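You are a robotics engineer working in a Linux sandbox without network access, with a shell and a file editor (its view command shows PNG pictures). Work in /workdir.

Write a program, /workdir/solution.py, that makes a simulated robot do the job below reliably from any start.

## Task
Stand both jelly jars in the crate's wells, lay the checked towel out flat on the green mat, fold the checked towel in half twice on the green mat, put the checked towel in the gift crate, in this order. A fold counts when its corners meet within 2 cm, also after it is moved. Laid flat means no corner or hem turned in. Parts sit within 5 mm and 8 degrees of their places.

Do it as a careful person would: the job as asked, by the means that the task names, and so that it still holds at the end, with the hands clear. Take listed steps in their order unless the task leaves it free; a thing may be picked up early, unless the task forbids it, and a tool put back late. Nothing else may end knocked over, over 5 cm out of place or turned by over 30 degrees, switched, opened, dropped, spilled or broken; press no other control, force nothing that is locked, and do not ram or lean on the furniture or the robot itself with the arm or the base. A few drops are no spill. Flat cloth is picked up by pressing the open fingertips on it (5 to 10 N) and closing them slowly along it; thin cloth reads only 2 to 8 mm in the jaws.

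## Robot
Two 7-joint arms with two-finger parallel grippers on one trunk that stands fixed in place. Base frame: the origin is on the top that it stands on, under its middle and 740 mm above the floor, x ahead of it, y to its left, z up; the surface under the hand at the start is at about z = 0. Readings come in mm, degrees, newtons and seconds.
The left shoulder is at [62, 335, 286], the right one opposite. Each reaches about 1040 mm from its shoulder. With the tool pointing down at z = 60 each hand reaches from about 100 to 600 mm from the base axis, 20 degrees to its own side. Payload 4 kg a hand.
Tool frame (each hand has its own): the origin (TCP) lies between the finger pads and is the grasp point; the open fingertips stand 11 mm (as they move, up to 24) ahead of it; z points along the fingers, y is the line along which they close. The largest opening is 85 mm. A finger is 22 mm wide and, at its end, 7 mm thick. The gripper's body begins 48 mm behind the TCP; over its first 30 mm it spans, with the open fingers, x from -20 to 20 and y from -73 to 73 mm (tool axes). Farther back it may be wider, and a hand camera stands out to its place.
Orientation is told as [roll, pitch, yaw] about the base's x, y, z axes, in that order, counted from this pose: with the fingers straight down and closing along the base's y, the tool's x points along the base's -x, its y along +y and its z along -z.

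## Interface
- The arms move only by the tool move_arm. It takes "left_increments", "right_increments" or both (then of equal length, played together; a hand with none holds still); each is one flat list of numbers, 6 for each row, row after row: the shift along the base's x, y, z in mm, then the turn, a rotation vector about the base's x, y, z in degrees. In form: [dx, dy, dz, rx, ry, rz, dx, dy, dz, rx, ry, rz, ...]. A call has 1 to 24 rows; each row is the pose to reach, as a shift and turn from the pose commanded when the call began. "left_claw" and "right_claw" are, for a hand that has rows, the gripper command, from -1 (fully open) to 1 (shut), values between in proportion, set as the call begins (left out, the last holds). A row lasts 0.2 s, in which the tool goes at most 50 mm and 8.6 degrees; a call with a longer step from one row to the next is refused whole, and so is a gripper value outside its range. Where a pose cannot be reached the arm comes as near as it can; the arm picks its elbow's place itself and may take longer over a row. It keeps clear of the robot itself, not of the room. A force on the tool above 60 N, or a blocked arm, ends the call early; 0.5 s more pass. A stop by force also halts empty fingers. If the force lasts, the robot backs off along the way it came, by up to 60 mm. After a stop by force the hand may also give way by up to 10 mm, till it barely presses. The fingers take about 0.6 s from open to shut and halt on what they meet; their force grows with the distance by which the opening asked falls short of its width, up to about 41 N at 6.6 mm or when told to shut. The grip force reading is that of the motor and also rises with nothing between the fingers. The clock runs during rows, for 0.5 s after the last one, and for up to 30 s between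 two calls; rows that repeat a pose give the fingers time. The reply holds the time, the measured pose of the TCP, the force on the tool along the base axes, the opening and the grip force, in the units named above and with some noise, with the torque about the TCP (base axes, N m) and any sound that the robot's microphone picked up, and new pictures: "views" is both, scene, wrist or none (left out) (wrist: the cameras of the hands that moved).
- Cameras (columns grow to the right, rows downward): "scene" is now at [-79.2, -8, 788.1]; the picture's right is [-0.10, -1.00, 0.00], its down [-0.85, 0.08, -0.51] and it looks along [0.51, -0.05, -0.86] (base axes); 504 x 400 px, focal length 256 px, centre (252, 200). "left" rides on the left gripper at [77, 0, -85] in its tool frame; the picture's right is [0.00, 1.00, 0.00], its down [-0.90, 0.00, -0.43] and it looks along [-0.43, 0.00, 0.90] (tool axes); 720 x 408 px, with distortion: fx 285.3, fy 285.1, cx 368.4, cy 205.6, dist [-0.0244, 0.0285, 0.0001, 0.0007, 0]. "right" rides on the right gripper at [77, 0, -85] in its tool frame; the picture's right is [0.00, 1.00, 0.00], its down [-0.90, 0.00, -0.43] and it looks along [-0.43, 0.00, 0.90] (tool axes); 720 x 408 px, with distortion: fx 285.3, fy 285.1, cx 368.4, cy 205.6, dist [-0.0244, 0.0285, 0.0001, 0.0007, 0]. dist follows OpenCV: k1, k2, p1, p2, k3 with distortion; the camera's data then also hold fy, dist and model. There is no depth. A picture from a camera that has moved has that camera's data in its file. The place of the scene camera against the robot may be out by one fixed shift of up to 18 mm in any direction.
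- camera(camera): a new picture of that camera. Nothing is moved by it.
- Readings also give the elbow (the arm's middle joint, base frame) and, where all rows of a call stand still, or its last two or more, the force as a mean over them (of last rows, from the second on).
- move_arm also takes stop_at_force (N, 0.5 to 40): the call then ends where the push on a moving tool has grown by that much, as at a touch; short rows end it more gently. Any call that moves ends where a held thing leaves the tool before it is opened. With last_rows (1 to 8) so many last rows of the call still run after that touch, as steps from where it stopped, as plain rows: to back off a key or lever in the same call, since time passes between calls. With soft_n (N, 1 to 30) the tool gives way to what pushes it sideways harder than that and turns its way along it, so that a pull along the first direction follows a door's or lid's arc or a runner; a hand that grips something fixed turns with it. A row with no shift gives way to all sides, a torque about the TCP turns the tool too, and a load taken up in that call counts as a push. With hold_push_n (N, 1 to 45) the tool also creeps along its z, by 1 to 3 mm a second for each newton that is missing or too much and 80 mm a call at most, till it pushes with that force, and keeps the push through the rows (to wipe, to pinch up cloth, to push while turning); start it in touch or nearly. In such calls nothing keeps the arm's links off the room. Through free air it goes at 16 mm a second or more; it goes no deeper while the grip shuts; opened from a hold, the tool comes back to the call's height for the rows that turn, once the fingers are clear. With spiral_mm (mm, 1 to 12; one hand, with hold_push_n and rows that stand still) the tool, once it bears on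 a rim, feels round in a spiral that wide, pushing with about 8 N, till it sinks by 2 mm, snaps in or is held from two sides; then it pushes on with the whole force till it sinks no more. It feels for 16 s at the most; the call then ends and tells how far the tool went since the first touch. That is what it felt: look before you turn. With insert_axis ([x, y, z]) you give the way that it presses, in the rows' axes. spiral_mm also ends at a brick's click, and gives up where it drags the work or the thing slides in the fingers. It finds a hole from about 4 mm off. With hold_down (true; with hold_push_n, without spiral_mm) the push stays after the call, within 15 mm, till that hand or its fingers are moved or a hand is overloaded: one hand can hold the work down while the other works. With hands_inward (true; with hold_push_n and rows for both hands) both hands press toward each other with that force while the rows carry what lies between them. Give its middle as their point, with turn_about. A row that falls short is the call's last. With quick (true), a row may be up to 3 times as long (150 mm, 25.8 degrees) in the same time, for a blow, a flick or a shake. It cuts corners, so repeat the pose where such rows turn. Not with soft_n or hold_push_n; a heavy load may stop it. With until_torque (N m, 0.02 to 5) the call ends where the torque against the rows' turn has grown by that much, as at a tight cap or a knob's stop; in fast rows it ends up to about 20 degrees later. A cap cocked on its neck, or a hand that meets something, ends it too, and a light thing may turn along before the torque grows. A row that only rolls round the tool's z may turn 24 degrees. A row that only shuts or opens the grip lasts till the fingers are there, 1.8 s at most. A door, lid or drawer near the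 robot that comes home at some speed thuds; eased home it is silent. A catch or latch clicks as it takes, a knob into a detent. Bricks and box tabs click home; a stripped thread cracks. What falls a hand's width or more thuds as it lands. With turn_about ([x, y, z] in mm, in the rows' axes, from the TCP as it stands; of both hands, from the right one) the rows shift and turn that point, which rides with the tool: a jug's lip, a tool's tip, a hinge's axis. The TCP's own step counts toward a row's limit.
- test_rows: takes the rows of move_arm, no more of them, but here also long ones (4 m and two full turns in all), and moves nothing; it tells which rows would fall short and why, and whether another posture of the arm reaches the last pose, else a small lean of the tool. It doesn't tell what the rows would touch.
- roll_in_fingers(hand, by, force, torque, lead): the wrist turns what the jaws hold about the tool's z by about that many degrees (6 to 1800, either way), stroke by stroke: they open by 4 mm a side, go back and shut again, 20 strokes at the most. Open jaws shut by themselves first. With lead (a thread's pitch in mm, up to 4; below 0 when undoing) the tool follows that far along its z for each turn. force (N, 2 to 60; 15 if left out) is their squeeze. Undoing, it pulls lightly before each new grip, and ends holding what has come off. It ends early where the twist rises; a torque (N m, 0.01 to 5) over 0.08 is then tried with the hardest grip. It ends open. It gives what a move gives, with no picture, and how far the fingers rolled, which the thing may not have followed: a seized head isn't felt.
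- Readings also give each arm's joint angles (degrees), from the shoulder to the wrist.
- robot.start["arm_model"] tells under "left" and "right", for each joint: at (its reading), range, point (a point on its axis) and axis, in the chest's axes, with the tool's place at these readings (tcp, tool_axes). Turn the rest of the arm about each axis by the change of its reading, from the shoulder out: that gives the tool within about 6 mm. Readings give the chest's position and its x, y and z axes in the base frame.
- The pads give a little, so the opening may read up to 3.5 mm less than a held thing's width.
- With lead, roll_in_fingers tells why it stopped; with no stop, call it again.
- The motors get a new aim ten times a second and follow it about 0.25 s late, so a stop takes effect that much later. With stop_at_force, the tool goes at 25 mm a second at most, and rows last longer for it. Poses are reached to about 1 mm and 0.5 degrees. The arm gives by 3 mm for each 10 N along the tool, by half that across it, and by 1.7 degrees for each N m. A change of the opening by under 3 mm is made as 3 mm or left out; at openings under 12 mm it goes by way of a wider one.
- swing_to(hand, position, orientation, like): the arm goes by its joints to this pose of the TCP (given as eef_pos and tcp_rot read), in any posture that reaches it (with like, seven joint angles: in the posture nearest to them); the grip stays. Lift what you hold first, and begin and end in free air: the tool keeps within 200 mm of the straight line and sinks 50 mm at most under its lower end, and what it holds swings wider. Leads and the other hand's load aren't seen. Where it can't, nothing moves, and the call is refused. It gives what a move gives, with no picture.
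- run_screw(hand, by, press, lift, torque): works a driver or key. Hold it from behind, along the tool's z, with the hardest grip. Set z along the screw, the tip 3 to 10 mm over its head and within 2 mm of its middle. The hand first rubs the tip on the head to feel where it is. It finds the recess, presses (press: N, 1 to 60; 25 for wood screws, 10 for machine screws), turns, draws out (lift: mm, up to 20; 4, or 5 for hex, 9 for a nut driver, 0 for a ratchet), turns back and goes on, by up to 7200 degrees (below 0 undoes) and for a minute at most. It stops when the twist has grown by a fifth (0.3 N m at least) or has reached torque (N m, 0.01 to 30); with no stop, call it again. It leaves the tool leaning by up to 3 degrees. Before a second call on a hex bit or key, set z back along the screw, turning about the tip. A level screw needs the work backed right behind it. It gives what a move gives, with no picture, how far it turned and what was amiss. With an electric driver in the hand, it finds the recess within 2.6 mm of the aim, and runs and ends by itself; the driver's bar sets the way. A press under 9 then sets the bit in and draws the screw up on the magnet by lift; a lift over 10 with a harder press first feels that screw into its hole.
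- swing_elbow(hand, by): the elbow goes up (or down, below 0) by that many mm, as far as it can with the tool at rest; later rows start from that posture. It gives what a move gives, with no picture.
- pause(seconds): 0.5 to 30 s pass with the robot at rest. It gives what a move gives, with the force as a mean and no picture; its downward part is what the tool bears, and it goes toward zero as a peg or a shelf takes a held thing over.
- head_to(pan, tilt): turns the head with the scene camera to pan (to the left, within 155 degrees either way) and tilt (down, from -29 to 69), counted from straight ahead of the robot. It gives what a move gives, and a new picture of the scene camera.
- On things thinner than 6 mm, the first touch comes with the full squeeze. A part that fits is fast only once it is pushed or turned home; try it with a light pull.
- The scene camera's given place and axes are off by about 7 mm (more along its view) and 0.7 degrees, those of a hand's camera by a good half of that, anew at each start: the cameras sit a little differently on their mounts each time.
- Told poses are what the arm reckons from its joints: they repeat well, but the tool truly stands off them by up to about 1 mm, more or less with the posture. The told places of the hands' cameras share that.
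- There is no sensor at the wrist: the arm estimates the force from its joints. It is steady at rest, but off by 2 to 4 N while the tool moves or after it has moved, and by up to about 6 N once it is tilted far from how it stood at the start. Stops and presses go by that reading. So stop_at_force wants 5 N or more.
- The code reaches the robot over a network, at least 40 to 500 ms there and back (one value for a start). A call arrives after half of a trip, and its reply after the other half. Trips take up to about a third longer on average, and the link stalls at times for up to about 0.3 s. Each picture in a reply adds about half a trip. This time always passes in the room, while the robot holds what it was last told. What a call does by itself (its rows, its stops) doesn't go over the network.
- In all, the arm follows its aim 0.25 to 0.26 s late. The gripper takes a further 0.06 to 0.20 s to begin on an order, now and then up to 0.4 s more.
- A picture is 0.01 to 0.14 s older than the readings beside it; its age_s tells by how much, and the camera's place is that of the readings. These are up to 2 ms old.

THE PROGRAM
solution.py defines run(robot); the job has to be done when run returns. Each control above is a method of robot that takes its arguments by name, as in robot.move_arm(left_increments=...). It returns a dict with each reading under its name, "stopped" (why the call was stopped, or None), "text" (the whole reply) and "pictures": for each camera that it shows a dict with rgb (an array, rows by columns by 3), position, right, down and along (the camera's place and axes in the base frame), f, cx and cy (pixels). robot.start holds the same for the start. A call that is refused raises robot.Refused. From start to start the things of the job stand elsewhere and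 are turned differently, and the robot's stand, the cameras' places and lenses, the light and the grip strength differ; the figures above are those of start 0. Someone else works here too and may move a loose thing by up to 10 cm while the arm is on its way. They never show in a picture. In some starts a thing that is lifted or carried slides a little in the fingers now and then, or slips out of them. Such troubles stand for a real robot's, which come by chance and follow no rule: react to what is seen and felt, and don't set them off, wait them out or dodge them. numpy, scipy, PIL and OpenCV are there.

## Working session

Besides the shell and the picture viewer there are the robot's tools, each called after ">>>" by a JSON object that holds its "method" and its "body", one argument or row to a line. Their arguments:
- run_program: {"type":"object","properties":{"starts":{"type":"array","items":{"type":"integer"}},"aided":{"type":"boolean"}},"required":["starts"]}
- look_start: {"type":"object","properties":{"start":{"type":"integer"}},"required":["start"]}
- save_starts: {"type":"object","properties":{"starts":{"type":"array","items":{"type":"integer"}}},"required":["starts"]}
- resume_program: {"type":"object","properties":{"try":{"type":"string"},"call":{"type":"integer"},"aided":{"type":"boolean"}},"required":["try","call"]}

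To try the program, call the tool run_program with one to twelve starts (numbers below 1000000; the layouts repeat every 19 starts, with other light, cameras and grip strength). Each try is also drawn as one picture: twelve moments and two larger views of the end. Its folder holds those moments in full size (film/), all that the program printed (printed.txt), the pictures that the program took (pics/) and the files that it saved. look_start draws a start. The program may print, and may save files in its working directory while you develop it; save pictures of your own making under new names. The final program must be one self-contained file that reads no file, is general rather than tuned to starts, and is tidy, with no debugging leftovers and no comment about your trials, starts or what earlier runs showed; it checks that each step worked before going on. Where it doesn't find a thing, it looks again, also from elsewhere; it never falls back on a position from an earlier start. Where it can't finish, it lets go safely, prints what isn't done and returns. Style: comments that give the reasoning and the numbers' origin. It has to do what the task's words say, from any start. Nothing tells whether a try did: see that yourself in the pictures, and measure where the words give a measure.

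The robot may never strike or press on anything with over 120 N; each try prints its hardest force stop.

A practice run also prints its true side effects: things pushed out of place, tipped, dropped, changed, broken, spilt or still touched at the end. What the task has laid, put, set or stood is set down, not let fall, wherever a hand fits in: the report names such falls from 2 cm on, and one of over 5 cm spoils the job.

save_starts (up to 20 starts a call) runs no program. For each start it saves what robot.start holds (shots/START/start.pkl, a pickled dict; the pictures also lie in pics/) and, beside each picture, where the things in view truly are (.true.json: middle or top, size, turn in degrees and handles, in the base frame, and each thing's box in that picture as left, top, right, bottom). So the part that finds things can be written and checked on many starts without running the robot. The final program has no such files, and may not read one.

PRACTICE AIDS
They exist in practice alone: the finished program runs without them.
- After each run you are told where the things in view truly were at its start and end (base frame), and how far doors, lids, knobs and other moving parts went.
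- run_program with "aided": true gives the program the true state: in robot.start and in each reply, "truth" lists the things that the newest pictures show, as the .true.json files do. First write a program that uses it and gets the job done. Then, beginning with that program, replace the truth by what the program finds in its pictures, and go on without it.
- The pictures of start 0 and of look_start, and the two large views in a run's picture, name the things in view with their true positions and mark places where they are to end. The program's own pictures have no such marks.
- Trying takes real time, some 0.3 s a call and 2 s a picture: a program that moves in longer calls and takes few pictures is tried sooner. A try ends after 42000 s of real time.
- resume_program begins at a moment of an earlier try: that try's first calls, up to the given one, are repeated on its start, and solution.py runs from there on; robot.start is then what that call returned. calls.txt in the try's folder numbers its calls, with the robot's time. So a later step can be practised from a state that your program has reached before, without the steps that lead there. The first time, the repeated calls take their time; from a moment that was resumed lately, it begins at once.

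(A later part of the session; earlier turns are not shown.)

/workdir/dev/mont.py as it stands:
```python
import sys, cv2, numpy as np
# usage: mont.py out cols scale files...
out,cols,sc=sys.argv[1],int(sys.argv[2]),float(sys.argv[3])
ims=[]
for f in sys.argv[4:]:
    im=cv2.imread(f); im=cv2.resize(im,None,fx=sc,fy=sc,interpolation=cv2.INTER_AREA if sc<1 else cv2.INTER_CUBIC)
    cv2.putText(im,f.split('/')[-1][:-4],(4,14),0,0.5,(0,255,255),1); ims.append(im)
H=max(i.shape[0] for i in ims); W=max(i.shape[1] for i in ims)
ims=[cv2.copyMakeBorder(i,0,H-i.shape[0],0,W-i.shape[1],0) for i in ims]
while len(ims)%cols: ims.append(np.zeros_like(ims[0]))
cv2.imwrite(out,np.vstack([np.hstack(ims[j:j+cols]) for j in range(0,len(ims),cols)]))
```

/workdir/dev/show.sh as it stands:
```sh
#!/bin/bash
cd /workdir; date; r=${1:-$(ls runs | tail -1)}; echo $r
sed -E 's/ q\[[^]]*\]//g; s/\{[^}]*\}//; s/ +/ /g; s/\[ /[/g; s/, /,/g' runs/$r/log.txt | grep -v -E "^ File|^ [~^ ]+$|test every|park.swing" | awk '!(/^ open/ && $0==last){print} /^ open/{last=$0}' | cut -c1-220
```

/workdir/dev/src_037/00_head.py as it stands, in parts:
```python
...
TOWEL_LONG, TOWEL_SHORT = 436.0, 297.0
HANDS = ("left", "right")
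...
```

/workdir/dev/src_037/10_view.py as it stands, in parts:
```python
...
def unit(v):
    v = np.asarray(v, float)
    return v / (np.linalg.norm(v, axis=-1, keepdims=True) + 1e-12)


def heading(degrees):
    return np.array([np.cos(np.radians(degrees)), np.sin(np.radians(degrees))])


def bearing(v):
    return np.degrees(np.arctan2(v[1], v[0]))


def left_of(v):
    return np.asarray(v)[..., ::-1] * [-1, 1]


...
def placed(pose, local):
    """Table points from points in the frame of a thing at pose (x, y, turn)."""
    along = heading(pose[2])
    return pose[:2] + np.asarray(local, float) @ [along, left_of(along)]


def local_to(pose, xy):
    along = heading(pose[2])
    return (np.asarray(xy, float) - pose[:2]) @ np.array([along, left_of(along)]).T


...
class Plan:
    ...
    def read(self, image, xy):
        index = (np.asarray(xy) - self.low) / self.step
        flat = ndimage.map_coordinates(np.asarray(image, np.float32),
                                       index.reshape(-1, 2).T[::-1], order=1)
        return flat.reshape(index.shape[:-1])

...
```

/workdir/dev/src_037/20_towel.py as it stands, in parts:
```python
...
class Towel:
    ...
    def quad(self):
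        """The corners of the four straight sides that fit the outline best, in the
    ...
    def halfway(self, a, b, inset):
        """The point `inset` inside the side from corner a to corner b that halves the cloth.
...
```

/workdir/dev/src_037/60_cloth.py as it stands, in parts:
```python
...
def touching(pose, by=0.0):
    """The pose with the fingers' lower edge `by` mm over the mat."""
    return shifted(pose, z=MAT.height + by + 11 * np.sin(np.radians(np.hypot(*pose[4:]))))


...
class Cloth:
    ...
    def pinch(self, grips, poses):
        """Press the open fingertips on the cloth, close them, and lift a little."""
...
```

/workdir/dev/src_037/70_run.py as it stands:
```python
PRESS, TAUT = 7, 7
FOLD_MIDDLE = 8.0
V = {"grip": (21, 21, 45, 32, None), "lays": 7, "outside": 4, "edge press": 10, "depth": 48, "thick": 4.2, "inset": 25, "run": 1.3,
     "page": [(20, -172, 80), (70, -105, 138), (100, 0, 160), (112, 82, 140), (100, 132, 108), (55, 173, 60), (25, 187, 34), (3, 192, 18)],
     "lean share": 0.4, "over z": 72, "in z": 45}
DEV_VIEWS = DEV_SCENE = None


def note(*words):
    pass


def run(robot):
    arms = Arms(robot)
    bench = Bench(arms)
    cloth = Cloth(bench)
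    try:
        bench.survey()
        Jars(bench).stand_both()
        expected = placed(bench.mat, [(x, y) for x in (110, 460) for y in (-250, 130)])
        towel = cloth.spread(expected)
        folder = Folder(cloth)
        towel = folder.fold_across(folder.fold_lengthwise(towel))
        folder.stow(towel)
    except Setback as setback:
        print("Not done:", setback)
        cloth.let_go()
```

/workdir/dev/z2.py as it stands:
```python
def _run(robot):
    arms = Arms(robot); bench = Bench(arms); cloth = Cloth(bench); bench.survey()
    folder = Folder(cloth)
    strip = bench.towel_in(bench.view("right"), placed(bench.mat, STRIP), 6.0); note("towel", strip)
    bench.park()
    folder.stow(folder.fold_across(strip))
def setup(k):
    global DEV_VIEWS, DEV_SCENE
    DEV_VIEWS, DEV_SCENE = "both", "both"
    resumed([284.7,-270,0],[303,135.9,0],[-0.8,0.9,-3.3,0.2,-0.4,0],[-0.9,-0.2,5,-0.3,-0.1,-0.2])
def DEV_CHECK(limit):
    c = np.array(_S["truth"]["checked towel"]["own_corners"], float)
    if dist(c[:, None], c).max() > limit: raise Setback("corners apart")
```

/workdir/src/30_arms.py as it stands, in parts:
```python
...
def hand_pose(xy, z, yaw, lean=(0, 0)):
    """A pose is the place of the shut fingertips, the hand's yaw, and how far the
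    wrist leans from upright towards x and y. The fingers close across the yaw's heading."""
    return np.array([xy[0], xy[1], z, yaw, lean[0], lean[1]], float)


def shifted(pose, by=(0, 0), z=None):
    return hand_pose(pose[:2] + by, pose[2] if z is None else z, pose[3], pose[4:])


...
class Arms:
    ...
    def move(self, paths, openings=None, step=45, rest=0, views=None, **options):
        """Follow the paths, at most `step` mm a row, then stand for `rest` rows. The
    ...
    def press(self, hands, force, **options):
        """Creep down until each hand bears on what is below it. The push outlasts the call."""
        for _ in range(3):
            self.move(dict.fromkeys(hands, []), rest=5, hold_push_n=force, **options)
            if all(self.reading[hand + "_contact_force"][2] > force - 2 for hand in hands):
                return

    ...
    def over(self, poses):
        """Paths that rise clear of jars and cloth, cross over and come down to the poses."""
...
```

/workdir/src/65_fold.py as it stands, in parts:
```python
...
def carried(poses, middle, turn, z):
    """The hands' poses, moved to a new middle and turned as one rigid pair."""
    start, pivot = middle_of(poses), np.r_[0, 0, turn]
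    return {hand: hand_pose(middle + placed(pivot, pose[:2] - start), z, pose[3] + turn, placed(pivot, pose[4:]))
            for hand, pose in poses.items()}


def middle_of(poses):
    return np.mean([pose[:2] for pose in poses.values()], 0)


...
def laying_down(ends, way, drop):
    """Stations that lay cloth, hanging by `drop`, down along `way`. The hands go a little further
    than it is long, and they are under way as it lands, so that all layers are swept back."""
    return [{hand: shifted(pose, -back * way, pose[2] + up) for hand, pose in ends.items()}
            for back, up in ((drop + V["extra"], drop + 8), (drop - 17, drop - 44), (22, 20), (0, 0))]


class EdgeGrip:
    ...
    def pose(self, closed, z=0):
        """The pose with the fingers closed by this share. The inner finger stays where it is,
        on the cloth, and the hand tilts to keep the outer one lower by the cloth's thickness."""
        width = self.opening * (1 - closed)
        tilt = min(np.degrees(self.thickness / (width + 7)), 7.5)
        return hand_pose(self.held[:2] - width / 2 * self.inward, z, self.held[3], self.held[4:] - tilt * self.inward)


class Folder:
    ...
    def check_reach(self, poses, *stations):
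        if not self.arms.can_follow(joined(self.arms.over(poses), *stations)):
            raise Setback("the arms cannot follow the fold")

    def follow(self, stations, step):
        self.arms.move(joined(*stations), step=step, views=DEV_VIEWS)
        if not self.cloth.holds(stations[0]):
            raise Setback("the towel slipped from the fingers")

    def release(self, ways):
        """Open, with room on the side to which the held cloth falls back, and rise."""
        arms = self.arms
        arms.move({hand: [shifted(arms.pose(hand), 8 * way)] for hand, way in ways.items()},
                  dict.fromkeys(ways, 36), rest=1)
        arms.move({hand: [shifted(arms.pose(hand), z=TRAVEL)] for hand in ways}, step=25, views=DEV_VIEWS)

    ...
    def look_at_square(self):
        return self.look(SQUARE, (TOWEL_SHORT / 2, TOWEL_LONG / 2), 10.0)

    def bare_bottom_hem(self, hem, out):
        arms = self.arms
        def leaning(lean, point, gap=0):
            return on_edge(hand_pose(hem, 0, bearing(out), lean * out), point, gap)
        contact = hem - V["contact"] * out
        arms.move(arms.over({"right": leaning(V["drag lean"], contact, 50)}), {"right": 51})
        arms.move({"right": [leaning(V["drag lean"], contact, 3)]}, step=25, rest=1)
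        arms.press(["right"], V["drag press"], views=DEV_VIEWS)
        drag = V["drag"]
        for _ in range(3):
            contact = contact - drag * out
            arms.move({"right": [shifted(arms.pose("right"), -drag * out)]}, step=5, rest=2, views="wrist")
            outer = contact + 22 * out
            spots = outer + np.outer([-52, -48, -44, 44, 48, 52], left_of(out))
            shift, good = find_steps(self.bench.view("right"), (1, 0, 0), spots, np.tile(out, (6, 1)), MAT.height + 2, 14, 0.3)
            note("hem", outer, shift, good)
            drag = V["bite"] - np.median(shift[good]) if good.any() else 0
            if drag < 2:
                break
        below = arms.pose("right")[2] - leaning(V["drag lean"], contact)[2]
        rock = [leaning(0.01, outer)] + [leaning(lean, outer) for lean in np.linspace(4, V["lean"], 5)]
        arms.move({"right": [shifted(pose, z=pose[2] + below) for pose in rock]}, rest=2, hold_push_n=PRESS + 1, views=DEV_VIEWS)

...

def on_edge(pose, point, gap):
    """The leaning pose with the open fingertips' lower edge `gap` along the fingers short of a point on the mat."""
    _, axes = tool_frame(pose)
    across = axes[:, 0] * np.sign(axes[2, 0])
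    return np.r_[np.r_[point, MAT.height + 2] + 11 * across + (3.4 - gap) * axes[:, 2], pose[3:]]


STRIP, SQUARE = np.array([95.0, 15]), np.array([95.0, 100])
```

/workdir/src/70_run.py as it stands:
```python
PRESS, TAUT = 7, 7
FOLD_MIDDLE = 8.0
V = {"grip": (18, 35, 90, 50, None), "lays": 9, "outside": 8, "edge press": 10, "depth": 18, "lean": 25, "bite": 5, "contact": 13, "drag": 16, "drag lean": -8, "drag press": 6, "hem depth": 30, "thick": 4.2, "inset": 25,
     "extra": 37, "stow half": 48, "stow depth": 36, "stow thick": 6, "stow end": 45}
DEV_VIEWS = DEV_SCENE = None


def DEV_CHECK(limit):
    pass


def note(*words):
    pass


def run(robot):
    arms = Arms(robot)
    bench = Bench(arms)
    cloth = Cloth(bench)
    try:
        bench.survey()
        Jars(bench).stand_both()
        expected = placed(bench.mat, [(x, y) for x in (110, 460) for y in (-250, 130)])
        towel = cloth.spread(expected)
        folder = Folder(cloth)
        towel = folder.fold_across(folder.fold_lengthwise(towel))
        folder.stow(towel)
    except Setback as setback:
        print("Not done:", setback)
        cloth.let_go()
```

```bash
cd /workdir; cat dev/xlib.py; for f in x10 x11 x12 x13; do echo "#### $f"; cat dev/$f.py; done | cut -c1-220
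```

```text
import numpy as np, time, pickle, json
from scipy.spatial.transform import Rotation as Rot
R0=np.diag([-1.,1,-1])
def rpy(r,p,y): return Rot.from_euler('xyz',[r,p,y],degrees=True).as_matrix()@R0
def torpy(R): return Rot.from_matrix(R@R0).as_euler('xyz',degrees=True)
class B:
    def __init__(s,robot):
        s.r=robot; s.st=robot.start; s.n=0; s.log=[]
    def pos(s,h): return np.array(s.st[h+'_eef_pos'],float)
    def rot(s,h): return rpy(*s.st[h+'_tcp_rot'])
    def upd(s,st,tag=''):
        s.st=st; s.n+=1
        print(s.n,tag,'t',st['time'],st['stopped'],*[f"{h[0]}:{st[h+'_eef_pos']} {st[h+'_tcp_rot']} F{st[h+'_contact_force']} w{st[h+'_grip_width']}" for h in('left','right')], 'wall',round(time.time()%10000,1))
        return st
    def towel(s):
        for t in s.st.get('truth',[]):
            if 'towel' in t['name']: return t
    def rows(s,h,way,n):
        p0,Ra=s.pos(h),s.rot(h); out=[]; p,R=p0,Ra
        for (q,Q),k in zip(way,n):
            q=p if q is None else np.array(q,float); Q=R if Q is None else Q
            rv=Rot.from_matrix(Q@R.T).as_rotvec()
            for i in range(1,k+1):
                out.append((p+(q-p)*i/k, Rot.from_rotvec(rv*i/k).as_matrix()@R))
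            p,R=q,Q
        return out
    def path(s,paths,step=45,ang=8,claw={},tag='',hold=0,**kw):
        L=len(next(iter(paths.values()))); n=[1]*L
        for h,way in paths.items():
            p,R=s.pos(h),s.rot(h)
            for i,(q,Q) in enumerate(way):
                q=p if q is None else np.array(q,float); Q=R if Q is None else Q
                st=step[i] if isinstance(step,(list,tuple)) else step
                n[i]=max(n[i],int(np.ceil(np.linalg.norm(q-p)/st)),int(np.ceil(np.degrees(Rot.from_matrix(Q@R.T).magnitude())/ang)))
                p,R=q,Q
        rows={h:s.rows(h,w,n) for h,w in paths.items()}
        for h in rows: rows[h]+= [rows[h][-1]]*hold
        N=sum(n)+hold
        base={h:(s.pos(h),s.rot(h)) for h in paths}
        views=kw.pop('views',None)
        for a in range(0,N,24):
            args=dict(kw)
            if views and a+24>=N: args['views']=views
            for h in paths:
                p0,Ra=base[h]
                args[h+'_increments']=[float(v) for p,R in rows[h][a:a+24] for v in np.r_[p-p0,np.degrees(Rot.from_matrix(R@Ra.T).as_rotvec())]]
                if h in claw: args[h+'_claw']=claw[h]
                base[h]=rows[h][min(a+24,N)-1]
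            s.upd(s.r.move_arm(**args),tag)
            if s.st['stopped']: break
        return s.st
    def go(s,h,p=None,R=None,claw=None,**kw):
        return s.path({h:[(p,R)]},claw={} if claw is None else {h:claw},**kw)
    def cam(s,c):
        st=s.upd(s.r.camera(camera=c),'cam '+c); print('   ',s.towel()); return st['pictures'][c]
def claw_for(w): return float(np.clip(1-2*w/85,-1,1))
TIP=24.
def tool(yaw,lean=0,toward=0):
    a=np.radians(toward); ax=np.array([-np.sin(a),np.cos(a),0])
    return Rot.from_rotvec(ax*np.radians(lean)).as_matrix()@rpy(0,0,yaw)
def tp(tip,R): return (np.array(tip,float)-TIP*R[:,2],R)
def eye(pos,yaw):
    R=rpy(0,25.5,yaw); return (np.array(pos,float)-R@np.array([77,0,-85]),R)
def short(t): return t and {k:t[k] for k in t if k not in('name','corners')}
#### x10
def straddle(self, grips, yaws, thick, press):
    arms = self.arms
    def at(hand, part, z):
        grip = grips[hand]; w = grip.opening * (1 - part)
        tilt = min(np.degrees(thick / (w + 7)), V["most tilt"] * thick)
        return shifted(tilted(hand, grip.centre + part * grip.slide * grip.inward, yaws[hand], -tilt * grip.inward), z=z)
    arms.move(arms.over({hand: at(hand, 0, 70) for hand in grips}), {hand: grip.opening for hand, grip in grips.items()})
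    arms.move({hand: [at(hand, 0, 8 + thick / 2)] for hand in grips}, step=35)
    arms.move(dict.fromkeys(grips, []), rest=3, hold_push_n=press, views=DEV_VIEWS)
    for part in V["parts"]:
        arms.move({hand: [at(hand, part, arms.pose(hand)[2])] for hand in grips},
                  {hand: grip.opening * (1 - part) for hand, grip in grips.items()}, rest=1 + 2 * (part == 1), hold_push_n=press, views=DEV_VIEWS)
    arms.move({hand: [shifted(arms.pose(hand), z=28)] for hand in grips}, step=15)
    if not self.holds(grips): raise Setback("the fingers shut on nothing")

def free_corner(self, expected):
    towels = [self.bench.towel_in(self.bench.view(h), expected[:2], 4.0) for h in HANDS]
    line, tangent = (np.concatenate([getattr(t, n)[~t.cut] for t in towels]) for n in ("line", "tangent"))
    local, along = local_to(expected, line), heading(expected[2])
    edge = (tangent @ along > 0.9) & (np.abs(local[:, 1]) < 60) & (np.abs(local[:, 0] - TOWEL_LONG / 4) < 100)
    point, direction = fit_line(line[edge]); direction *= np.sign(direction @ along)
    local = local_to(np.r_[point, bearing(direction)], line)
    side = (tangent @ left_of(direction) < -0.9) & (np.abs(local[:, 1] - 35) < 25) & (np.abs(local_to(expected, line)[:, 0]) < 40)
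    note("edge points", edge.sum(), side.sum())
    return np.r_[point + np.median(local[side, 0]) * direction, bearing(direction)]

def foldZ2(self, towel):
    arms, mat = self.arms, self.bench.mat
    nr, fr, fl, nl = towel.quad()
    out = -left_of(unit(fl - fr))
    grips, c = edge_grips(fr, fl, -out, V["open2"], V["outside"], V["insets2"])
    yaws = {"left": bearing(out) + 270, "right": bearing(out) - 90}
    poses = {hand: tilted(hand, grips[hand].centre, yaws[hand], V["tilt2"] * out) for hand in HANDS}
    L = TOWEL_SHORT - c; R = TOWEL_SHORT / 2 - c
    turn = wrapped(mat[2] - 90 - bearing(out))
    span = dist(grips["left"].point, grips["right"].point)
    edge = np.r_[placed(mat, (68, 95)), mat[2]]
    def at(hand, y, z, x=0): return hand_pose(placed(edge, (x + SIDE[hand] * span / 2, y)), z, yaws[hand] + turn)
    start = np.mean([grips[h].point for h in HANDS], 0); goal = placed(edge, (0, -V["run2"]))
    def turning(hand, part, z): return hand_pose(placed(np.r_[start + part * (goal - start) - 70 * np.sin(part * np.pi) * out, part * turn], grips[hand].point - start), z, yaws[hand] + part * turn)
    up = {hand: [shifted(poses[hand], -(c / 2 + 10) * out, z=60)] + [turning(hand, p, z) for p, z in ((.2, 170), (.4, L + 12), (.6, L + 12), (.8, L + 12), (1, L + 12))] for hand in HANDS}
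    down = {hand: [at(hand, 35, L - 55), at(hand, TOWEL_SHORT / 2 + V["beyond2"], R - 8)] for hand in HANDS}
    corner = np.r_[placed(edge, (-span / 2 - V["insets2"][0], 0)), edge[2]]
    def on(corner, hand, y, z): return hand_pose(placed(corner, (V["insets2"][0] + (hand == "left") * span, y)), z, yaws[hand] + turn + corner[2] - edge[2])
    def back(corner): return {hand: [on(corner, hand, TOWEL_SHORT / 2 - 0.6 * R, 0.72 * R), on(corner, hand, c + 8, 38), on(corner, hand, c - V["over2"], V["end z2"])] for hand in HANDS}
    check(self, "fold 2", {hand: arms.over(poses)[hand] + up[hand] + down[hand] + back(corner)[hand] for hand in HANDS})
    straddle(self, grips, yaws, V["thick2"], V["press2"])
    arms.move(up, step=30, views="both")
    own = _S["truth"]["checked towel"]["own_corners"]
    if sorted(c[2] for c in own)[2] < 150: raise Setback("one layer only")
    arms.move(down, step=25, views="both")
    arms.move({hand: [at(hand, TOWEL_SHORT / 2 - 0.1 * R, 0.9 * R)] for hand in HANDS}, step=25, views="both", rest=1)
    seen = free_corner(self, corner)
    note("corner expected", corner, "seen", seen)
    arms.move(back(seen), step=22, views="both")
    releaseZ(self, grips, -left_of(heading(mat[2])), V["release w2"], V.get("release press2"))
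    return lookZ2(self)

def releaseZ(self, grips, direction, wide, press):
    arms = self.arms; opts = {"hold_push_n": press} if press else {}
    if press: arms.move(dict.fromkeys(grips, []), rest=3, views="wrist", **opts)
    for a, b in ((0, .5), (.5, 1)):
        arms.move({hand: [shifted(arms.pose(hand), (b - a) * wide / 2 * direction)] for hand in grips}, dict.fromkeys(grips, b * wide), step=14, rest=1, views="wrist", **opts)
    arms.move({hand: [shifted(arms.pose(hand), z=75)] for hand in grips}, step=25, views="wrist")

def lookZ2(self):
    arms, mat = self.arms, self.bench.mat
    views = self.bench.look({"left": hand_pose(placed(mat, (200, 430)), 260, 180), "right": camera_pose(placed(mat, (68 + 50, 170)), 300, -180, 20)})
    towel = self.bench.towel_in(views["right"], placed(mat, (68, 170)), 8.0)
    note("towel", towel); self.misfit(towel, (TOWEL_LONG / 2, TOWEL_SHORT / 2))
    if V.get("stop2"): raise Setback("stop")
    return towel

def carry(self, towel, goal, into):
    arms, bench = self.arms, self.bench
    nr, fr, fl, nl = towel.quad()
    out = left_of(unit(fl - nl))
    grips, c = edge_grips(nl, fl, -out, V["open3"], V["outside3"], V["insets3"])
    yaws = {"left": bearing(out) + 90, "right": bearing(out) - 270}
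    poses = {hand: tilted(hand, grips[hand].centre, yaws[hand], V["tilt3"] * out) for hand in HANDS}
    drop = TOWEL_SHORT / 2 - c
    turn = wrapped(goal[2] + 90 - bearing(out))
    span = dist(grips["left"].point, grips["right"].point)
    def at(hand, y, z): return hand_pose(placed(goal, (SIDE[hand] * span / 2, y)), z, yaws[hand] + turn)
    end = TOWEL_SHORT / 4 - c
    up = {hand: [shifted(poses[hand], -(c / 2 + 10) * out, z=60), shifted(poses[hand], -85 * out, z=drop + 22)] for hand in HANDS}
    if into:
        for hand in HANDS: up[hand] += [at(hand, -200, drop + 30)]
        down = {hand: [at(hand, -105, drop + V["wall z"]), at(hand, end - 0.75 * drop, drop - 8), at(hand, end - 18, 50), at(hand, end, 20)] for hand in HANDS}
    else:
        down = {hand: [at(hand, end - 1.2 * drop, drop + 18), at(hand, end - 0.7 * drop, drop - 25), at(hand, end - 18, 38), at(hand, end, 14)] for hand in HANDS}
    check(self, "carry", {hand: arms.over(poses)[hand] + up[hand] + down[hand] for hand in HANDS})
    straddle(self, grips, yaws, V["thick3"], V["press3"])
    arms.move(up, step=30, views="wrist")
    arms.move({h: p[:2] for h, p in down.items()}, step=22, views="wrist"); arms.move({h: p[2:] for h, p in down.items()}, step=22, views="wrist")
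    releaseZ(self, grips, left_of(heading(goal[2])), V["release w3"], V.get("release press3"))

def stowZ(self, towel):
    arms, bench = self.arms, self.bench
    if V.get("relay"):
        carry(self, towel, np.r_[placed(bench.mat, (68, 170)), bench.mat[2]], False)
        towel = lookZ2(self)
    carry(self, towel, np.r_[placed(bench.crate, (BAY_MIDDLE[0] - 5, V["end y3"])), bench.crate[2]], True)
    view = bench.look({"left": camera_pose(bench.crate[:2] + (60, 20), 340, 180, 15), "right": bench.parked("right")})["left"]
    towel = Towel(view, bench.crate[:2], 10.0)
    note("towel", towel); self.misfit(towel, (TOWEL_LONG / 2, TOWEL_SHORT / 2))
Cloth.fold_across, Cloth.stow = foldZ2, stowZ

def after_B1():
    def spread(self, expected):
        view = self.bench.view("right")
        towel = self.bench.towel_in(view, placed(self.bench.mat, (25, 137)), 5.0)
        note("towel", towel); return towel
    Cloth.spread = spread; Cloth.fold_lengthwise = lambda self, towel: towel
#### x11
def hang_and_lay(self, name, centres, poses, goal, turn, drop, opening, press):
    """goal: pose of the crease's middle at the end; its heading is the way of laying."""
    arms = self.arms
    start = np.mean([centres[h] for h in HANDS], 0); way = heading(goal[2])
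    def at(hand, middle, part, z):
        pivot = np.r_[0, 0, part * turn]
        return hand_pose(middle + placed(pivot, centres[hand] - start), z, poses[hand][3] + part * turn, placed(pivot, poses[hand][4:]))
    run = V["run"] * drop; first = goal[:2] - run * way
    up = {hand: [at(hand, start, 0, drop + 18)] + [at(hand, start + p * (first - start), p, drop + 18) for p in (.33, .67, 1)] for hand in HANDS}
    down = {hand: [at(hand, goal[:2] - back * way, 1, z) for back, z in ((0.66 * run, 0.76 * drop), (22, 32), (0, V["end z"]))] for hand in HANDS}
    check(self, name, {hand: arms.over(poses)[hand] + up[hand] + down[hand] for hand in HANDS})
    pinch2(self, {hand: Grip(centres[hand], way, opening, 0) for hand in HANDS}, poses, press)
    arms.move(up, step=28, views="wrist", rest=2); arms.move(down, step=22, views="wrist")
    arms.move({hand: [shifted(arms.pose(hand), 8 * way)] for hand in HANDS}, dict.fromkeys(HANDS, 36), rest=1, views="wrist")
    arms.move({hand: [shifted(arms.pose(hand), z=70)] for hand in HANDS}, step=30)

def foldE1(self, towel):
    arms, mat = self.arms, self.bench.mat
    if abs(arms.reading["right_joint angles"][0]) > 110: arms.tidy("right")
    nr, fr, fl, nl = towel.quad()
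    near, far = (nr + nl) / 2, (fr + fl) / 2
    out = unit(far - near); shift = V["shift1"] * left_of(out)
    centres = {"left": near + V["inset"] * out + shift, "right": far - V["inset"] * out + shift}
    poses = {hand: level_pose(hand, centres[hand], 0, bearing(out) + 180 * SIDE[hand]) for hand in HANDS}
    hang_and_lay(self, "fold 1", centres, poses, np.r_[placed(mat, (32, 55)), mat[2] - 90], wrapped(mat[2] - bearing(out)), TOWEL_LONG / 2 - 28, 56, 7)
    return lookE1(self)

def lookE1(self):
    mat = self.bench.mat
    views = self.bench.look({"left": camera_pose(placed(mat, (32, 150)), 300, 90, 20), "right": hand_pose(placed(mat, (180, -190)), 240, -150)})
    towel = self.bench.towel_in(views["left"], placed(mat, (32, 137)), 4.0)
    note("towel", towel); self.misfit(towel, (TOWEL_SHORT, TOWEL_LONG / 2))
    side = towel.tangent @ heading(mat[2]) < -0.9
    note("E by phase", [round(np.angle(w.mean()) / 2 / np.pi * PERIOD, 1) for w in np.array_split(towel.wave[side], 5)])
    return towel

def foldE2(self, towel):
    arms, mat = self.arms, self.bench.mat
    nr, fr, fl, nl = towel.quad()
    crease, hem = (nr + fr) / 2, (nl + fl) / 2
    out = unit(hem - crease); shift = V["shift2"] * left_of(out)
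    def edge(point): return point - towel.depth(point) * unit(np.mean([crease, hem], 0) - point)
    crease, hem = edge(crease), edge(hem)
    centres = {"left": hem - V["hem in"] * out + shift, "right": crease + V["crease in"] * out + shift}
    poses = {"left": tilted("left", centres["left"], bearing(out), 0, V["lean2"]), "right": tilted("right", centres["right"], bearing(out) - 360, 0, V["crease lean"])}
    hang_and_lay(self, "fold 2", centres, poses, np.r_[placed(mat, (68, 218)), mat[2] + 90], wrapped(mat[2] + 180 - bearing(out)), TOWEL_SHORT / 2 - V["open2"] / 2, V["open2"], V["press2"])
    return lookE2(self)

def lookE2(self):
    mat = self.bench.mat
    views = self.bench.look({"left": camera_pose(placed(mat, (100, 170)), 290, 180, 20), "right": hand_pose(placed(mat, (200, -150)), 240, -180)})
    towel = self.bench.towel_in(views["left"], placed(mat, (68, 170)), 6.0)
    note("towel", towel); self.misfit(towel, (TOWEL_LONG / 2, TOWEL_SHORT / 2))
    if towel.area > 0.29 * 436 * 297: raise Setback("askew")
    self.arms.move({"left": [hand_pose(placed(mat, (200, 400)), 240, 180)]})
    return towel
Cloth.fold_lengthwise, Cloth.fold_across = foldE1, foldE2
#### x12
def midpoint(towel, a, b, inset):
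    along = unit(b - a)
    point = towel.stripe_edge((a + b) / 2 + 25 * left_of(along), along)
    near = np.abs((towel.line - point) @ along) < 35
    near &= towel.tangent @ along > 0.8
    depth = np.median((point - towel.line[near]) @ left_of(along))
    note("midpoint", point, "shift", round((point - (a + b) / 2) @ along, 1), "depth", round(depth, 1))
    return point + (inset - depth) * left_of(along)

def backed(pose, by):
    pose = pose.copy(); pose[:3] -= by * tool_frame(pose)[1][:, 2]; return pose

def pinch3(self, poses, opening, press):
    arms = self.arms
    arms.move(arms.over({hand: backed(touching(pose), 60) for hand, pose in poses.items()}) if arms.pose("right")[2] > 100 else {hand: [backed(touching(pose), 30)] for hand, pose in poses.items()}, dict.fromkeys(poses, o
    arms.move({hand: [backed(touching(pose), 6)] for hand, pose in poses.items()}, step=35, views=DEV_VIEWS)
    arms.move(dict.fromkeys(poses, []), rest=3, hold_push_n=press, views=DEV_VIEWS)
    arms.move(dict.fromkeys(poses, []), dict.fromkeys(poses, opening / 2), rest=2, hold_push_n=press, views=DEV_VIEWS)
    arms.move(dict.fromkeys(poses, []), dict.fromkeys(poses, 0), rest=3, hold_push_n=press, views=DEV_VIEWS)
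    arms.move({hand: [shifted(arms.pose(hand), z=28)] for hand in poses}, step=15, views=DEV_VIEWS)
    if not self.holds(poses): raise Setback("the fingers shut on nothing")

def hang_and_lay(self, name, poses, goal, turn, drop, opening, press, before=None):
    arms = self.arms
    start = np.mean([poses[h][:2] for h in HANDS], 0); way = heading(goal[2])
    def at(hand, middle, part, z):
        pivot = np.r_[0, 0, part * turn]
        return hand_pose(middle + placed(pivot, poses[hand][:2] - start), z, poses[hand][3] + part * turn, placed(pivot, poses[hand][4:]))
    run = V["run"] * drop; first = goal[:2] - run * way
    up = {hand: [at(hand, start, 0, drop + 22)] + [at(hand, start + p * (first - start), p, drop + 22) for p in (.33, .67, 1)] for hand in HANDS}
    down = {hand: [at(hand, goal[:2] - back * way, 1, z) for back, z in ((0.66 * run, 0.76 * drop), (22, 32), (0, V["end z"]))] for hand in HANDS}
    check(self, name, {hand: arms.over(poses)[hand] + up[hand] + down[hand] for hand in HANDS})
    if before: before()
    pinch3(self, poses, opening, press)
    arms.move(up, step=28, views="wrist", rest=2); arms.move(down, step=22, views="wrist")
    arms.move({hand: [shifted(arms.pose(hand), 8 * way)] for hand in HANDS}, dict.fromkeys(HANDS, 36), rest=1, views="wrist")
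    arms.move({hand: [shifted(arms.pose(hand), z=70)] for hand in HANDS}, step=30)

def foldE1(self, towel):
    arms, mat = self.arms, self.bench.mat
    if abs(arms.reading["right_joint angles"][0]) > 110: arms.tidy("right")
    nr, fr, fl, nl = towel.quad()
    centres = {"left": midpoint(towel, nl, nr, V["inset"]), "right": midpoint(towel, fr, fl, V["inset"])}
    out = unit(centres["right"] - centres["left"])
    poses = {hand: level_pose(hand, centres[hand], 0, bearing(out) + 180 * SIDE[hand]) for hand in HANDS}
    hang_and_lay(self, "fold 1", poses, np.r_[placed(mat, (32, 38)), mat[2] - 90], wrapped(mat[2] - bearing(out)), TOWEL_LONG / 2 - 25, V["open1"], 7)
    return lookE1(self)

def lookE1(self):
    mat = self.bench.mat
    views = self.bench.look({"left": camera_pose(placed(mat, (32, 185)), 340, 90, 20), "right": hand_pose(placed(mat, (180, -190)), 240, -150)})
    return seeE1(self)

def seeE1(self):
    towel = self.bench.towel_in(self.bench.view("left"), placed(self.bench.mat, (32, 137)), 4.0)
    note("towel", towel); self.misfit(towel, (TOWEL_SHORT, TOWEL_LONG / 2))
    return towel

def foldE2(self, towel):
    arms, mat = self.arms, self.bench.mat
    nr, fr, fl, nl = towel.quad()
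    crease, hem = midpoint(towel, nr, fr, 0), midpoint(towel, fl, nl, 0)
    out = unit(hem - crease); lean = V["lean2"]
    def corner_at(inside): return tilted("left", hem - (inside + 11 * np.cos(np.radians(lean))) * out, bearing(out), 0, lean)
    poses = {"left": corner_at(V["hem in"]), "right": tilted("right", crease + V["crease in"] * out, bearing(out) - 360, 0, V["crease lean"])}
    def slide():
        pose = touching(corner_at(V["slide from"]))
        arms.move(arms.over({"left": backed(pose, 50), "right": backed(touching(poses["right"]), 60)}), dict.fromkeys(HANDS, V["open2"]))
        arms.move({"left": [backed(pose, 7)]}, step=35, views="wrist")
        arms.move({"left": []}, rest=3, hold_push_n=V["slide press"], views="wrist")
        arms.move({"left": [shifted(arms.pose("left"), -V["slide"] * out)]}, step=5, rest=1, hold_push_n=V["slide press"], views="wrist")
        arms.move({"left": [backed(arms.pose("left"), 30)]}, step=15, views="wrist")
    hang_and_lay(self, "fold 2", poses, np.r_[placed(mat, (68, 218)), mat[2] + 90], wrapped(mat[2] + 180 - bearing(out)), TOWEL_SHORT / 2 - V["open2"] / 2, V["open2"], V["press2"], slide)
    return lookE2(self)

def after_E1():
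    Cloth.spread = lambda self, expected: seeE1(self); Cloth.fold_lengthwise = lambda self, towel: towel
Cloth.fold_lengthwise, Cloth.fold_across = foldE1, foldE2
#### x13
def pinch3(self, poses, opening, press, over=True):
    arms = self.arms
    if over: arms.move(arms.over({hand: backed(touching(pose), 60) for hand, pose in poses.items()}), dict.fromkeys(poses, opening))
    else: arms.move({hand: [backed(touching(pose), 40)] for hand, pose in poses.items()}, dict.fromkeys(poses, opening))
    arms.move({hand: [backed(touching(pose), 6)] for hand, pose in poses.items()}, step=35)
    arms.move(dict.fromkeys(poses, []), rest=3, hold_push_n=press, views=DEV_VIEWS)
    arms.move(dict.fromkeys(poses, []), dict.fromkeys(poses, opening / 2), rest=2, hold_push_n=press, views=DEV_VIEWS)
    arms.move(dict.fromkeys(poses, []), dict.fromkeys(poses, 0), rest=3, hold_push_n=press, views=DEV_VIEWS)
    arms.move({hand: [shifted(arms.pose(hand), z=28)] for hand in poses}, step=15, views=DEV_VIEWS)
    if not self.holds(poses): raise Setback("the fingers shut on nothing")

def probeT2(self, towel):
    arms, mat = self.arms, self.bench.mat
    nr, fr, fl, nl = towel.quad()
    crease, hem = midpoint(towel, nr, fr, 0), midpoint(towel, fl, nl, 0)
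    out = unit(hem - crease)
    poses = {"left": tilted("left", hem - V["hem in"] * out, bearing(out), 0, V["lean2"]), "right": tilted("right", crease + V["crease in"] * out, bearing(out) - 360, 0, V["crease lean"])}
    arms.move(arms.over({h: backed(touching(p), 60) for h, p in poses.items()}), dict.fromkeys(HANDS, V["open2"]))
    pinch3(self, {"right": poses["right"]}, V["open2"], V["press2"], False)
    for z in (30, 55, 80, 105):
        arms.move({"right": [shifted(poses["right"], z * z / 840 * out, z=z)], "left": []}, step=15, views="wrist")
    arms.move({"right": [shifted(poses["right"], 5 * out, z=V["tent"])], "left": []}, step=15, views="wrist")
    pinch3(self, {"left": poses["left"]}, V["open2"], V["press2"], False)
    goal, turn, drop = np.r_[placed(mat, (68, 218)), mat[2] + 90], wrapped(mat[2] + 180 - bearing(out)), TOWEL_SHORT / 2 - V["open2"] / 2
    start = np.mean([poses[h][:2] for h in HANDS], 0); way = heading(goal[2])
    def at(hand, middle, part, z):
        pivot = np.r_[0, 0, part * turn]
        return hand_pose(middle + placed(pivot, poses[hand][:2] - start), z, poses[hand][3] + part * turn, placed(pivot, poses[hand][4:]))
    run = V["run"] * drop; first = goal[:2] - run * way
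    arms.move({hand: [at(hand, start, 0, 60), at(hand, start, 0, drop + 22)] for hand in HANDS}, step=25, views="wrist", rest=2)
    arms.move({hand: [at(hand, start + p * (first - start), p, drop + 22) for p in (.33, .67, 1)] for hand in HANDS}, step=28, views="wrist", rest=2)
    arms.move({hand: [at(hand, goal[:2] - back * way, 1, z) for back, z in ((0.66 * run, 0.76 * drop), (22, 32), (0, V["end z"]))] for hand in HANDS}, step=22, views="wrist")
    arms.move({hand: [shifted(arms.pose(hand), 8 * way)] for hand in HANDS}, dict.fromkeys(HANDS, 36), rest=1, views="wrist")
    arms.move({hand: [shifted(arms.pose(hand), z=70)] for hand in HANDS}, step=30)
    return lookE2(self)
Cloth.fold_across = probeT2
```

```bash
cd /workdir; python3 - <<'E'
import re
p='src/65_fold.py'; s=open(p).read()
a=s.index('    def bare_bottom_hem'); b=s.index('    def stow')
s=s[:a]+'''    def pinch(self, poses):
        arms = self.arms
        arms.move({hand: [touching(pose, 6)] for hand, pose in poses.items()}, step=35)
        arms.press(poses, PRESS + 1, views=DEV_VIEWS)
        arms.move(dict.fromkeys(poses, []), dict.fromkeys(poses, 0), rest=4, hold_push_n=PRESS + 1, views=DEV_VIEWS)

    def fold_across(self, strip):
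        arms, mat = self.arms, self.bench.mat
        near_right, far_right, far_left, near_left = strip.quad()
        crease, hem = strip.halfway(near_left, near_right, 0), strip.halfway(far_right, far_left, 0)
        out = unit(hem - crease)
        poses = {"left": hand_pose(hem - V["top at"] * out, 0, bearing(out), -V["lean"] * out),
                 "right": hand_pose(hem - (V["bite"] - 11) * out, 0, bearing(out) - 180)}
        drop, way = TOWEL_LONG / 2 - 25, left_of(heading(mat[2]))
        goal = placed(mat, (local_to(mat, middle_of(poses))[0], SQUARE[1] + TOWEL_LONG / 4 - 19))
        start, *down = laying_down(carried(poses, goal, mat[2] - bearing(out), 16), way, drop)
        self.check_reach(poses, start, *down)
        arms.move(arms.over({"left": shifted(poses["left"], z=60), "right": shifted(poses["right"], 20 * out, 60)}),
                  dict.fromkeys(HANDS, 51))
        self.pinch({"left": poses["left"]})
        held = arms.pose("left")
        self.follow([{"left": shifted(held, z=V["back z"])}, {"left": shifted(held, -V["back"] * out, V["back z"])}], 10)
        arms.move({"right": [shifted(poses["right"], z=30)]}, rest=1, views="wrist")
        self.pinch({"right": poses["right"]})
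        poses = {"left": shifted(held, -V["short"] * out), "right": arms.pose("right")}
        self.follow([{hand: shifted(pose, z=28) for hand, pose in poses.items()}], 10)
        start, *down = laying_down(carried(poses, goal, mat[2] - bearing(out), 16), way, drop)
        self.follow([{hand: shifted(pose, z=start[hand][2]) for hand, pose in poses.items()}, start], 25)
        DEV_CHECK(60)
        self.follow(down, 24)
        self.release(dict.fromkeys(HANDS, way))
        return self.look_at_square()

'''+s[b:]
a=s.index('def on_edge'); b=s.index('STRIP, SQUARE')
s=s[:a]+s[b:]
open(p,'w').write(s)
p='src/70_run.py'; s=open(p).read()
a=s.index('V = {'); b=s.index('DEV_VIEWS')
s=s[:a]+'''V = {"grip": (18, 35, 90, 50, None), "lays": 9, "outside": 8, "edge press": 10, "lean": 20, "bite": 20, "top at": 75, "back": 32, "back z": 18, "short": 0, "inset": 25,
     "extra": 37, "stow depth": 36, "stow thick": 6, "stow end": 45}
'''+s[b:]
open(p,'w').write(s)
E
dev/build.sh dev/z2.py
```

```text
1627 solution.py
```

>>> {"method": "resume_program", "body": {
  "try": "039_start7",
  "call": 79,
  "aided": true
}}

```text
start 7: the program ran to its end; ended at 252 s after 20 calls; force stops 0; side effects: none; picture: runs/042_start7/film.png
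truly, at the start (base frame, mm): cactus jelly jar middle [473.0, 343.0, 41.0], turned 130.0 degrees; cactus jelly jar middle [281.0, 343.0, 41.0], turned -121.0 degrees; checked towel middle [612.0, -312.0, 19.0], its own corners [[735.0, -411.0, 16.0], [636.0, -414.0, 5.0], [522.0, -248.0, 1.0], [665.0, -242.0, 24.0]], 22% lying open; green mat top [285.0, -270.0, 2.0], turned 90.0 degrees; gift crate top [269.0, 135.0, 5.0], turned 90.0 degrees; gift crate middle [303.0, 135.0, 20.0], turned 90.0 degrees
truly, at the end (base frame, mm): cactus jelly jar middle [473.0, 343.0, 41.0], turned 130.0 degrees; cactus jelly jar middle [281.0, 343.0, 41.0], turned -121.0 degrees; checked towel middle [403.0, -160.0, 6.0], its own corners [[486.0, -250.0, 3.0], [482.0, -235.0, 3.0], [490.0, -243.0, 8.0], [487.0, -258.0, 3.0]], 27% lying open; green mat top [285.0, -270.0, 2.0], turned 90.0 degrees; gift crate top [269.0, 135.0, 5.0], turned 90.0 degrees; gift crate middle [303.0, 135.0, 20.0], turned 90.0 degrees
0.49 | arms.move(self.arms.over(poses), dict.fromkeys(poses, OPEN), rest=1, views="wrist")
    ~~~~~~~~~~~~~~^^^^^^^^^^^^^^^^^^^^^^^^^^^^^^^^^^^^^^^^^^^^^^^^^^^^^^^^^^^^^^^^^^^^^^^^^^
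  File "solution.py", line 679, in move
    raise Setback(self.reading["stopped"])
<run_path>.Setback: stopped in row 10 (right hand): the arm was blocked (hand on the other arm); the commanded pose is now the measured one
 | sim 252s wall 277s
```

```bash
cd /workdir; dev/show.sh; ls runs/$(ls runs | tail -1)/*.png | xargs -n1 basename | tr '\n' ' '
```

```text
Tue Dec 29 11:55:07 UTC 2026
042_start7
TOWEL 0 area 0.49 open 0.5 top 19.0 own [[447,-39,3],[451,-41,9],[451,-472,5],[444,-471,3]] d03 432 d12 431 d01 7 d23 7 dmax 433
3 fold_across t 221.3 l:[386.1 -256.1 60.4 -0.6 -20.3 0. ] F[-1.5,0.0,0.4] w51.1 r:[471.3 -256.1 59.7 -180.2 0.3 -0.1] F[-0.4,0.5,2.1] w51.1
4 fold_across.pinch t 222.4 l:[385.1 -254.5 10.9 -0.4 -19.9 0.3] F[-1.3,1.3,1.7] w51.1
5 pinch.press t 224.2 l:[388.4 -255.3 4.3 -0.4 -19.9 0.2] F[-2.0,0.4,4.9] w51.6
6 pinch.press t 226.2 l:[388.4 -255.4 4.2 -0.4 -19.9 0.2] F[-2.2,0.3,7.1] w51.6
7 fold_across.pinch t 228.8 l:[390.4 -255.9 7.4 -0.5 -20.1 0.5] F[-0.6,-0.6,7.9] w1.9
 open 0.46 top 35.0 own [[442,-42,5],[448,-55,8],[453,-452,5],[442,-469,3]] d03 427 d12 397 d01 15 d23 20 dmax 427
8 fold_across t 230.8 l:[356. -254.5 12.9 -0.6 -19.6 0.3] F[-0.2,-0.7,0.8] w1.9
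 open 0.5 top 39.0 own [[442,-43,8],[449,-69,9],[457,-437,5],[442,-469,3]] d03 426 d12 368 d01 27 d23 35 dmax 426
9 fold_across t 231.9 r:[451.3 -256.2 30.3 -180.6 -0.1 0. ] F[0.5,0.1,1.1] w51.1
10 fold_across.pinch t 232.9 r:[451.1 -256.4 7.5 -180.6 -0.1 0. ] F[-0.4,0.5,2.3] w51.1
11 pinch.press t 234.7 r:[451.8 -256. 1.1 -180.6 -0.1 0.1] F[-0.5,-0.5,7.4] w51.6
12 fold_across.pinch t 237.9 r:[452.7 -254.9 4.6 -180.7 -0.3 -0.1] F[-1.2,2.0,8.3] w2.4
 open 0.47 top 47.0 own [[462,-60,8],[466,-87,8],[471,-419,5],[460,-450,3]] d03 390 d12 332 d01 27 d23 33 dmax 390
13 fold_across t 239.5 l:[388.7 -256.9 28.1 -0.7 -20.7 0.7] F[-3.5,1.0,0.4] w1.9 r:[452.5 -256.2 25.7 -180.9 0.2 -0.1] F[2.1,0.8,-1.5] w2.4
 open 0.45 top 52.0 own [[464,-62,8],[467,-86,8],[471,-429,4],[460,-450,3]] d03 388 d12 343 d01 24 d23 24 dmax 388
14 fold_across t 242.5 l:[386.6 -310.4 217.3 0.2 -21.5 3.6] F[-4.8,-1.3,1.2] w1.9 r:[448.9 -308. 216.9 -180.1 0.2 -0.1] F[3.9,3.5,0.1] w2.4
 open 0.07 top 243.0 own [[479,-314,23],[478,-308,36],[489,-337,41],[477,-327,22]] d03 13 d12 31 d01 14 d23 25 dmax 31
15 fold_across t 246.3 l:[386.4 -82.2 16.4 0.4 -20.4 1.1] F[-7.6,-0.9,3.0] w1.9 r:[451.5 -81.9 16.9 -179.9 0. -0.2] F[6.2,0.4,1.4] w2.4
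 open 0.25 top 45.0 own [[480,-268,3],[476,-253,3],[482,-267,7],[480,-276,3]] d03 8 d12 16 d01 16 d23 10 dmax 23
16 fold_across.release t 247.4 l:[386.9 -74.1 16.6 0.2 -20.5 1.2] F[-7.9,-0.4,1.4] w36.0 r:[452.2 -73.8 17. -180.1 -0.1 -0.2] F[6.6,-1.1,-1.1] w36.5
17 fold_across.release t 249.0 l:[386.5 -73.4 139. 0.2 -20.4 1.1] F[-8.4,2.0,-0.6] w36.0 r:[451.3 -73.1 139.9 -180.1 -0. -0.2] F[7.9,0.8,-0.3] w36.5
 open 0.27 top 26.0 own [[486,-250,3],[482,-235,3],[490,-243,8],[487,-258,3]] d03 8 d12 12 d01 16 d23 16 dmax 24
18 test left hand would fall short: row 2 (row 2: the arm would meet the other arm; short by 24.0 mm and 12.0 degrees; another posture of the arm reaches the last pose)
right hand would fall short: row 2 (row 2: the arm would meet the other arm; short by 45.0 mm and 6
20 look_at_towel.look t 252.3 STOP stopped in row 10 (right hand): the arm was blocked (hand on l:[380.5 -16.5 176.7 37.2 -16.8 -3.4] F[-0.5,-0.5,0.7] w85.2 r:[451.1 -26. 183.3 -181.6 -7.3 -7.1] F[0.0,2.6,1.2] w85.2
Traceback (most recent call last):
<run_path>.Setback: stopped in row 10 (right hand): the arm was blocked (hand on the other arm); the commanded pose is now the measured one

film.png p005_press_left.png p005_press_scene.png p006_press_left.png p006_press_scene.png p007_pinch_left.png p007_pinch_scene.png p008_fold_across_left.png p008_fold_across_scene.png p009_fold_across_right.png p011_press_right.png p011_press_scene.png p012_pinch_right.png p012_pinch_scene.png p013_fold_across_left.png p013_fold_across_right.png p013_fold_across_scene.png p014_fold_across_left.png p014_fold_across_right.png p014_fold_across_scene.png p015_fold_across_left.png p015_fold_across_right.png p015_fold_across_scene.png p017_release_left.png p017_release_right.png p017_release_scene.png p020_look_left.png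 p020_look_right.png t01_000.png 
```

```bash
cd /workdir; r=runs/042_start7; python3 dev/mont.py view/m.png 3 0.85 $r/p007_pinch_left.png $r/p008_fold_across_left.png $r/p009_fold_across_right.png $r/p011_press_right.png $r/p012_pinch_right.png $r/p013_fold_across_right.png $r/p014_fold_across_right.png $r/p014_fold_across_left.png $r/p015_fold_across_right.png $r/p015_fold_across_left.png $r/p017_release_left.png $r/p017_release_right.png
```

```text
(no output)
```

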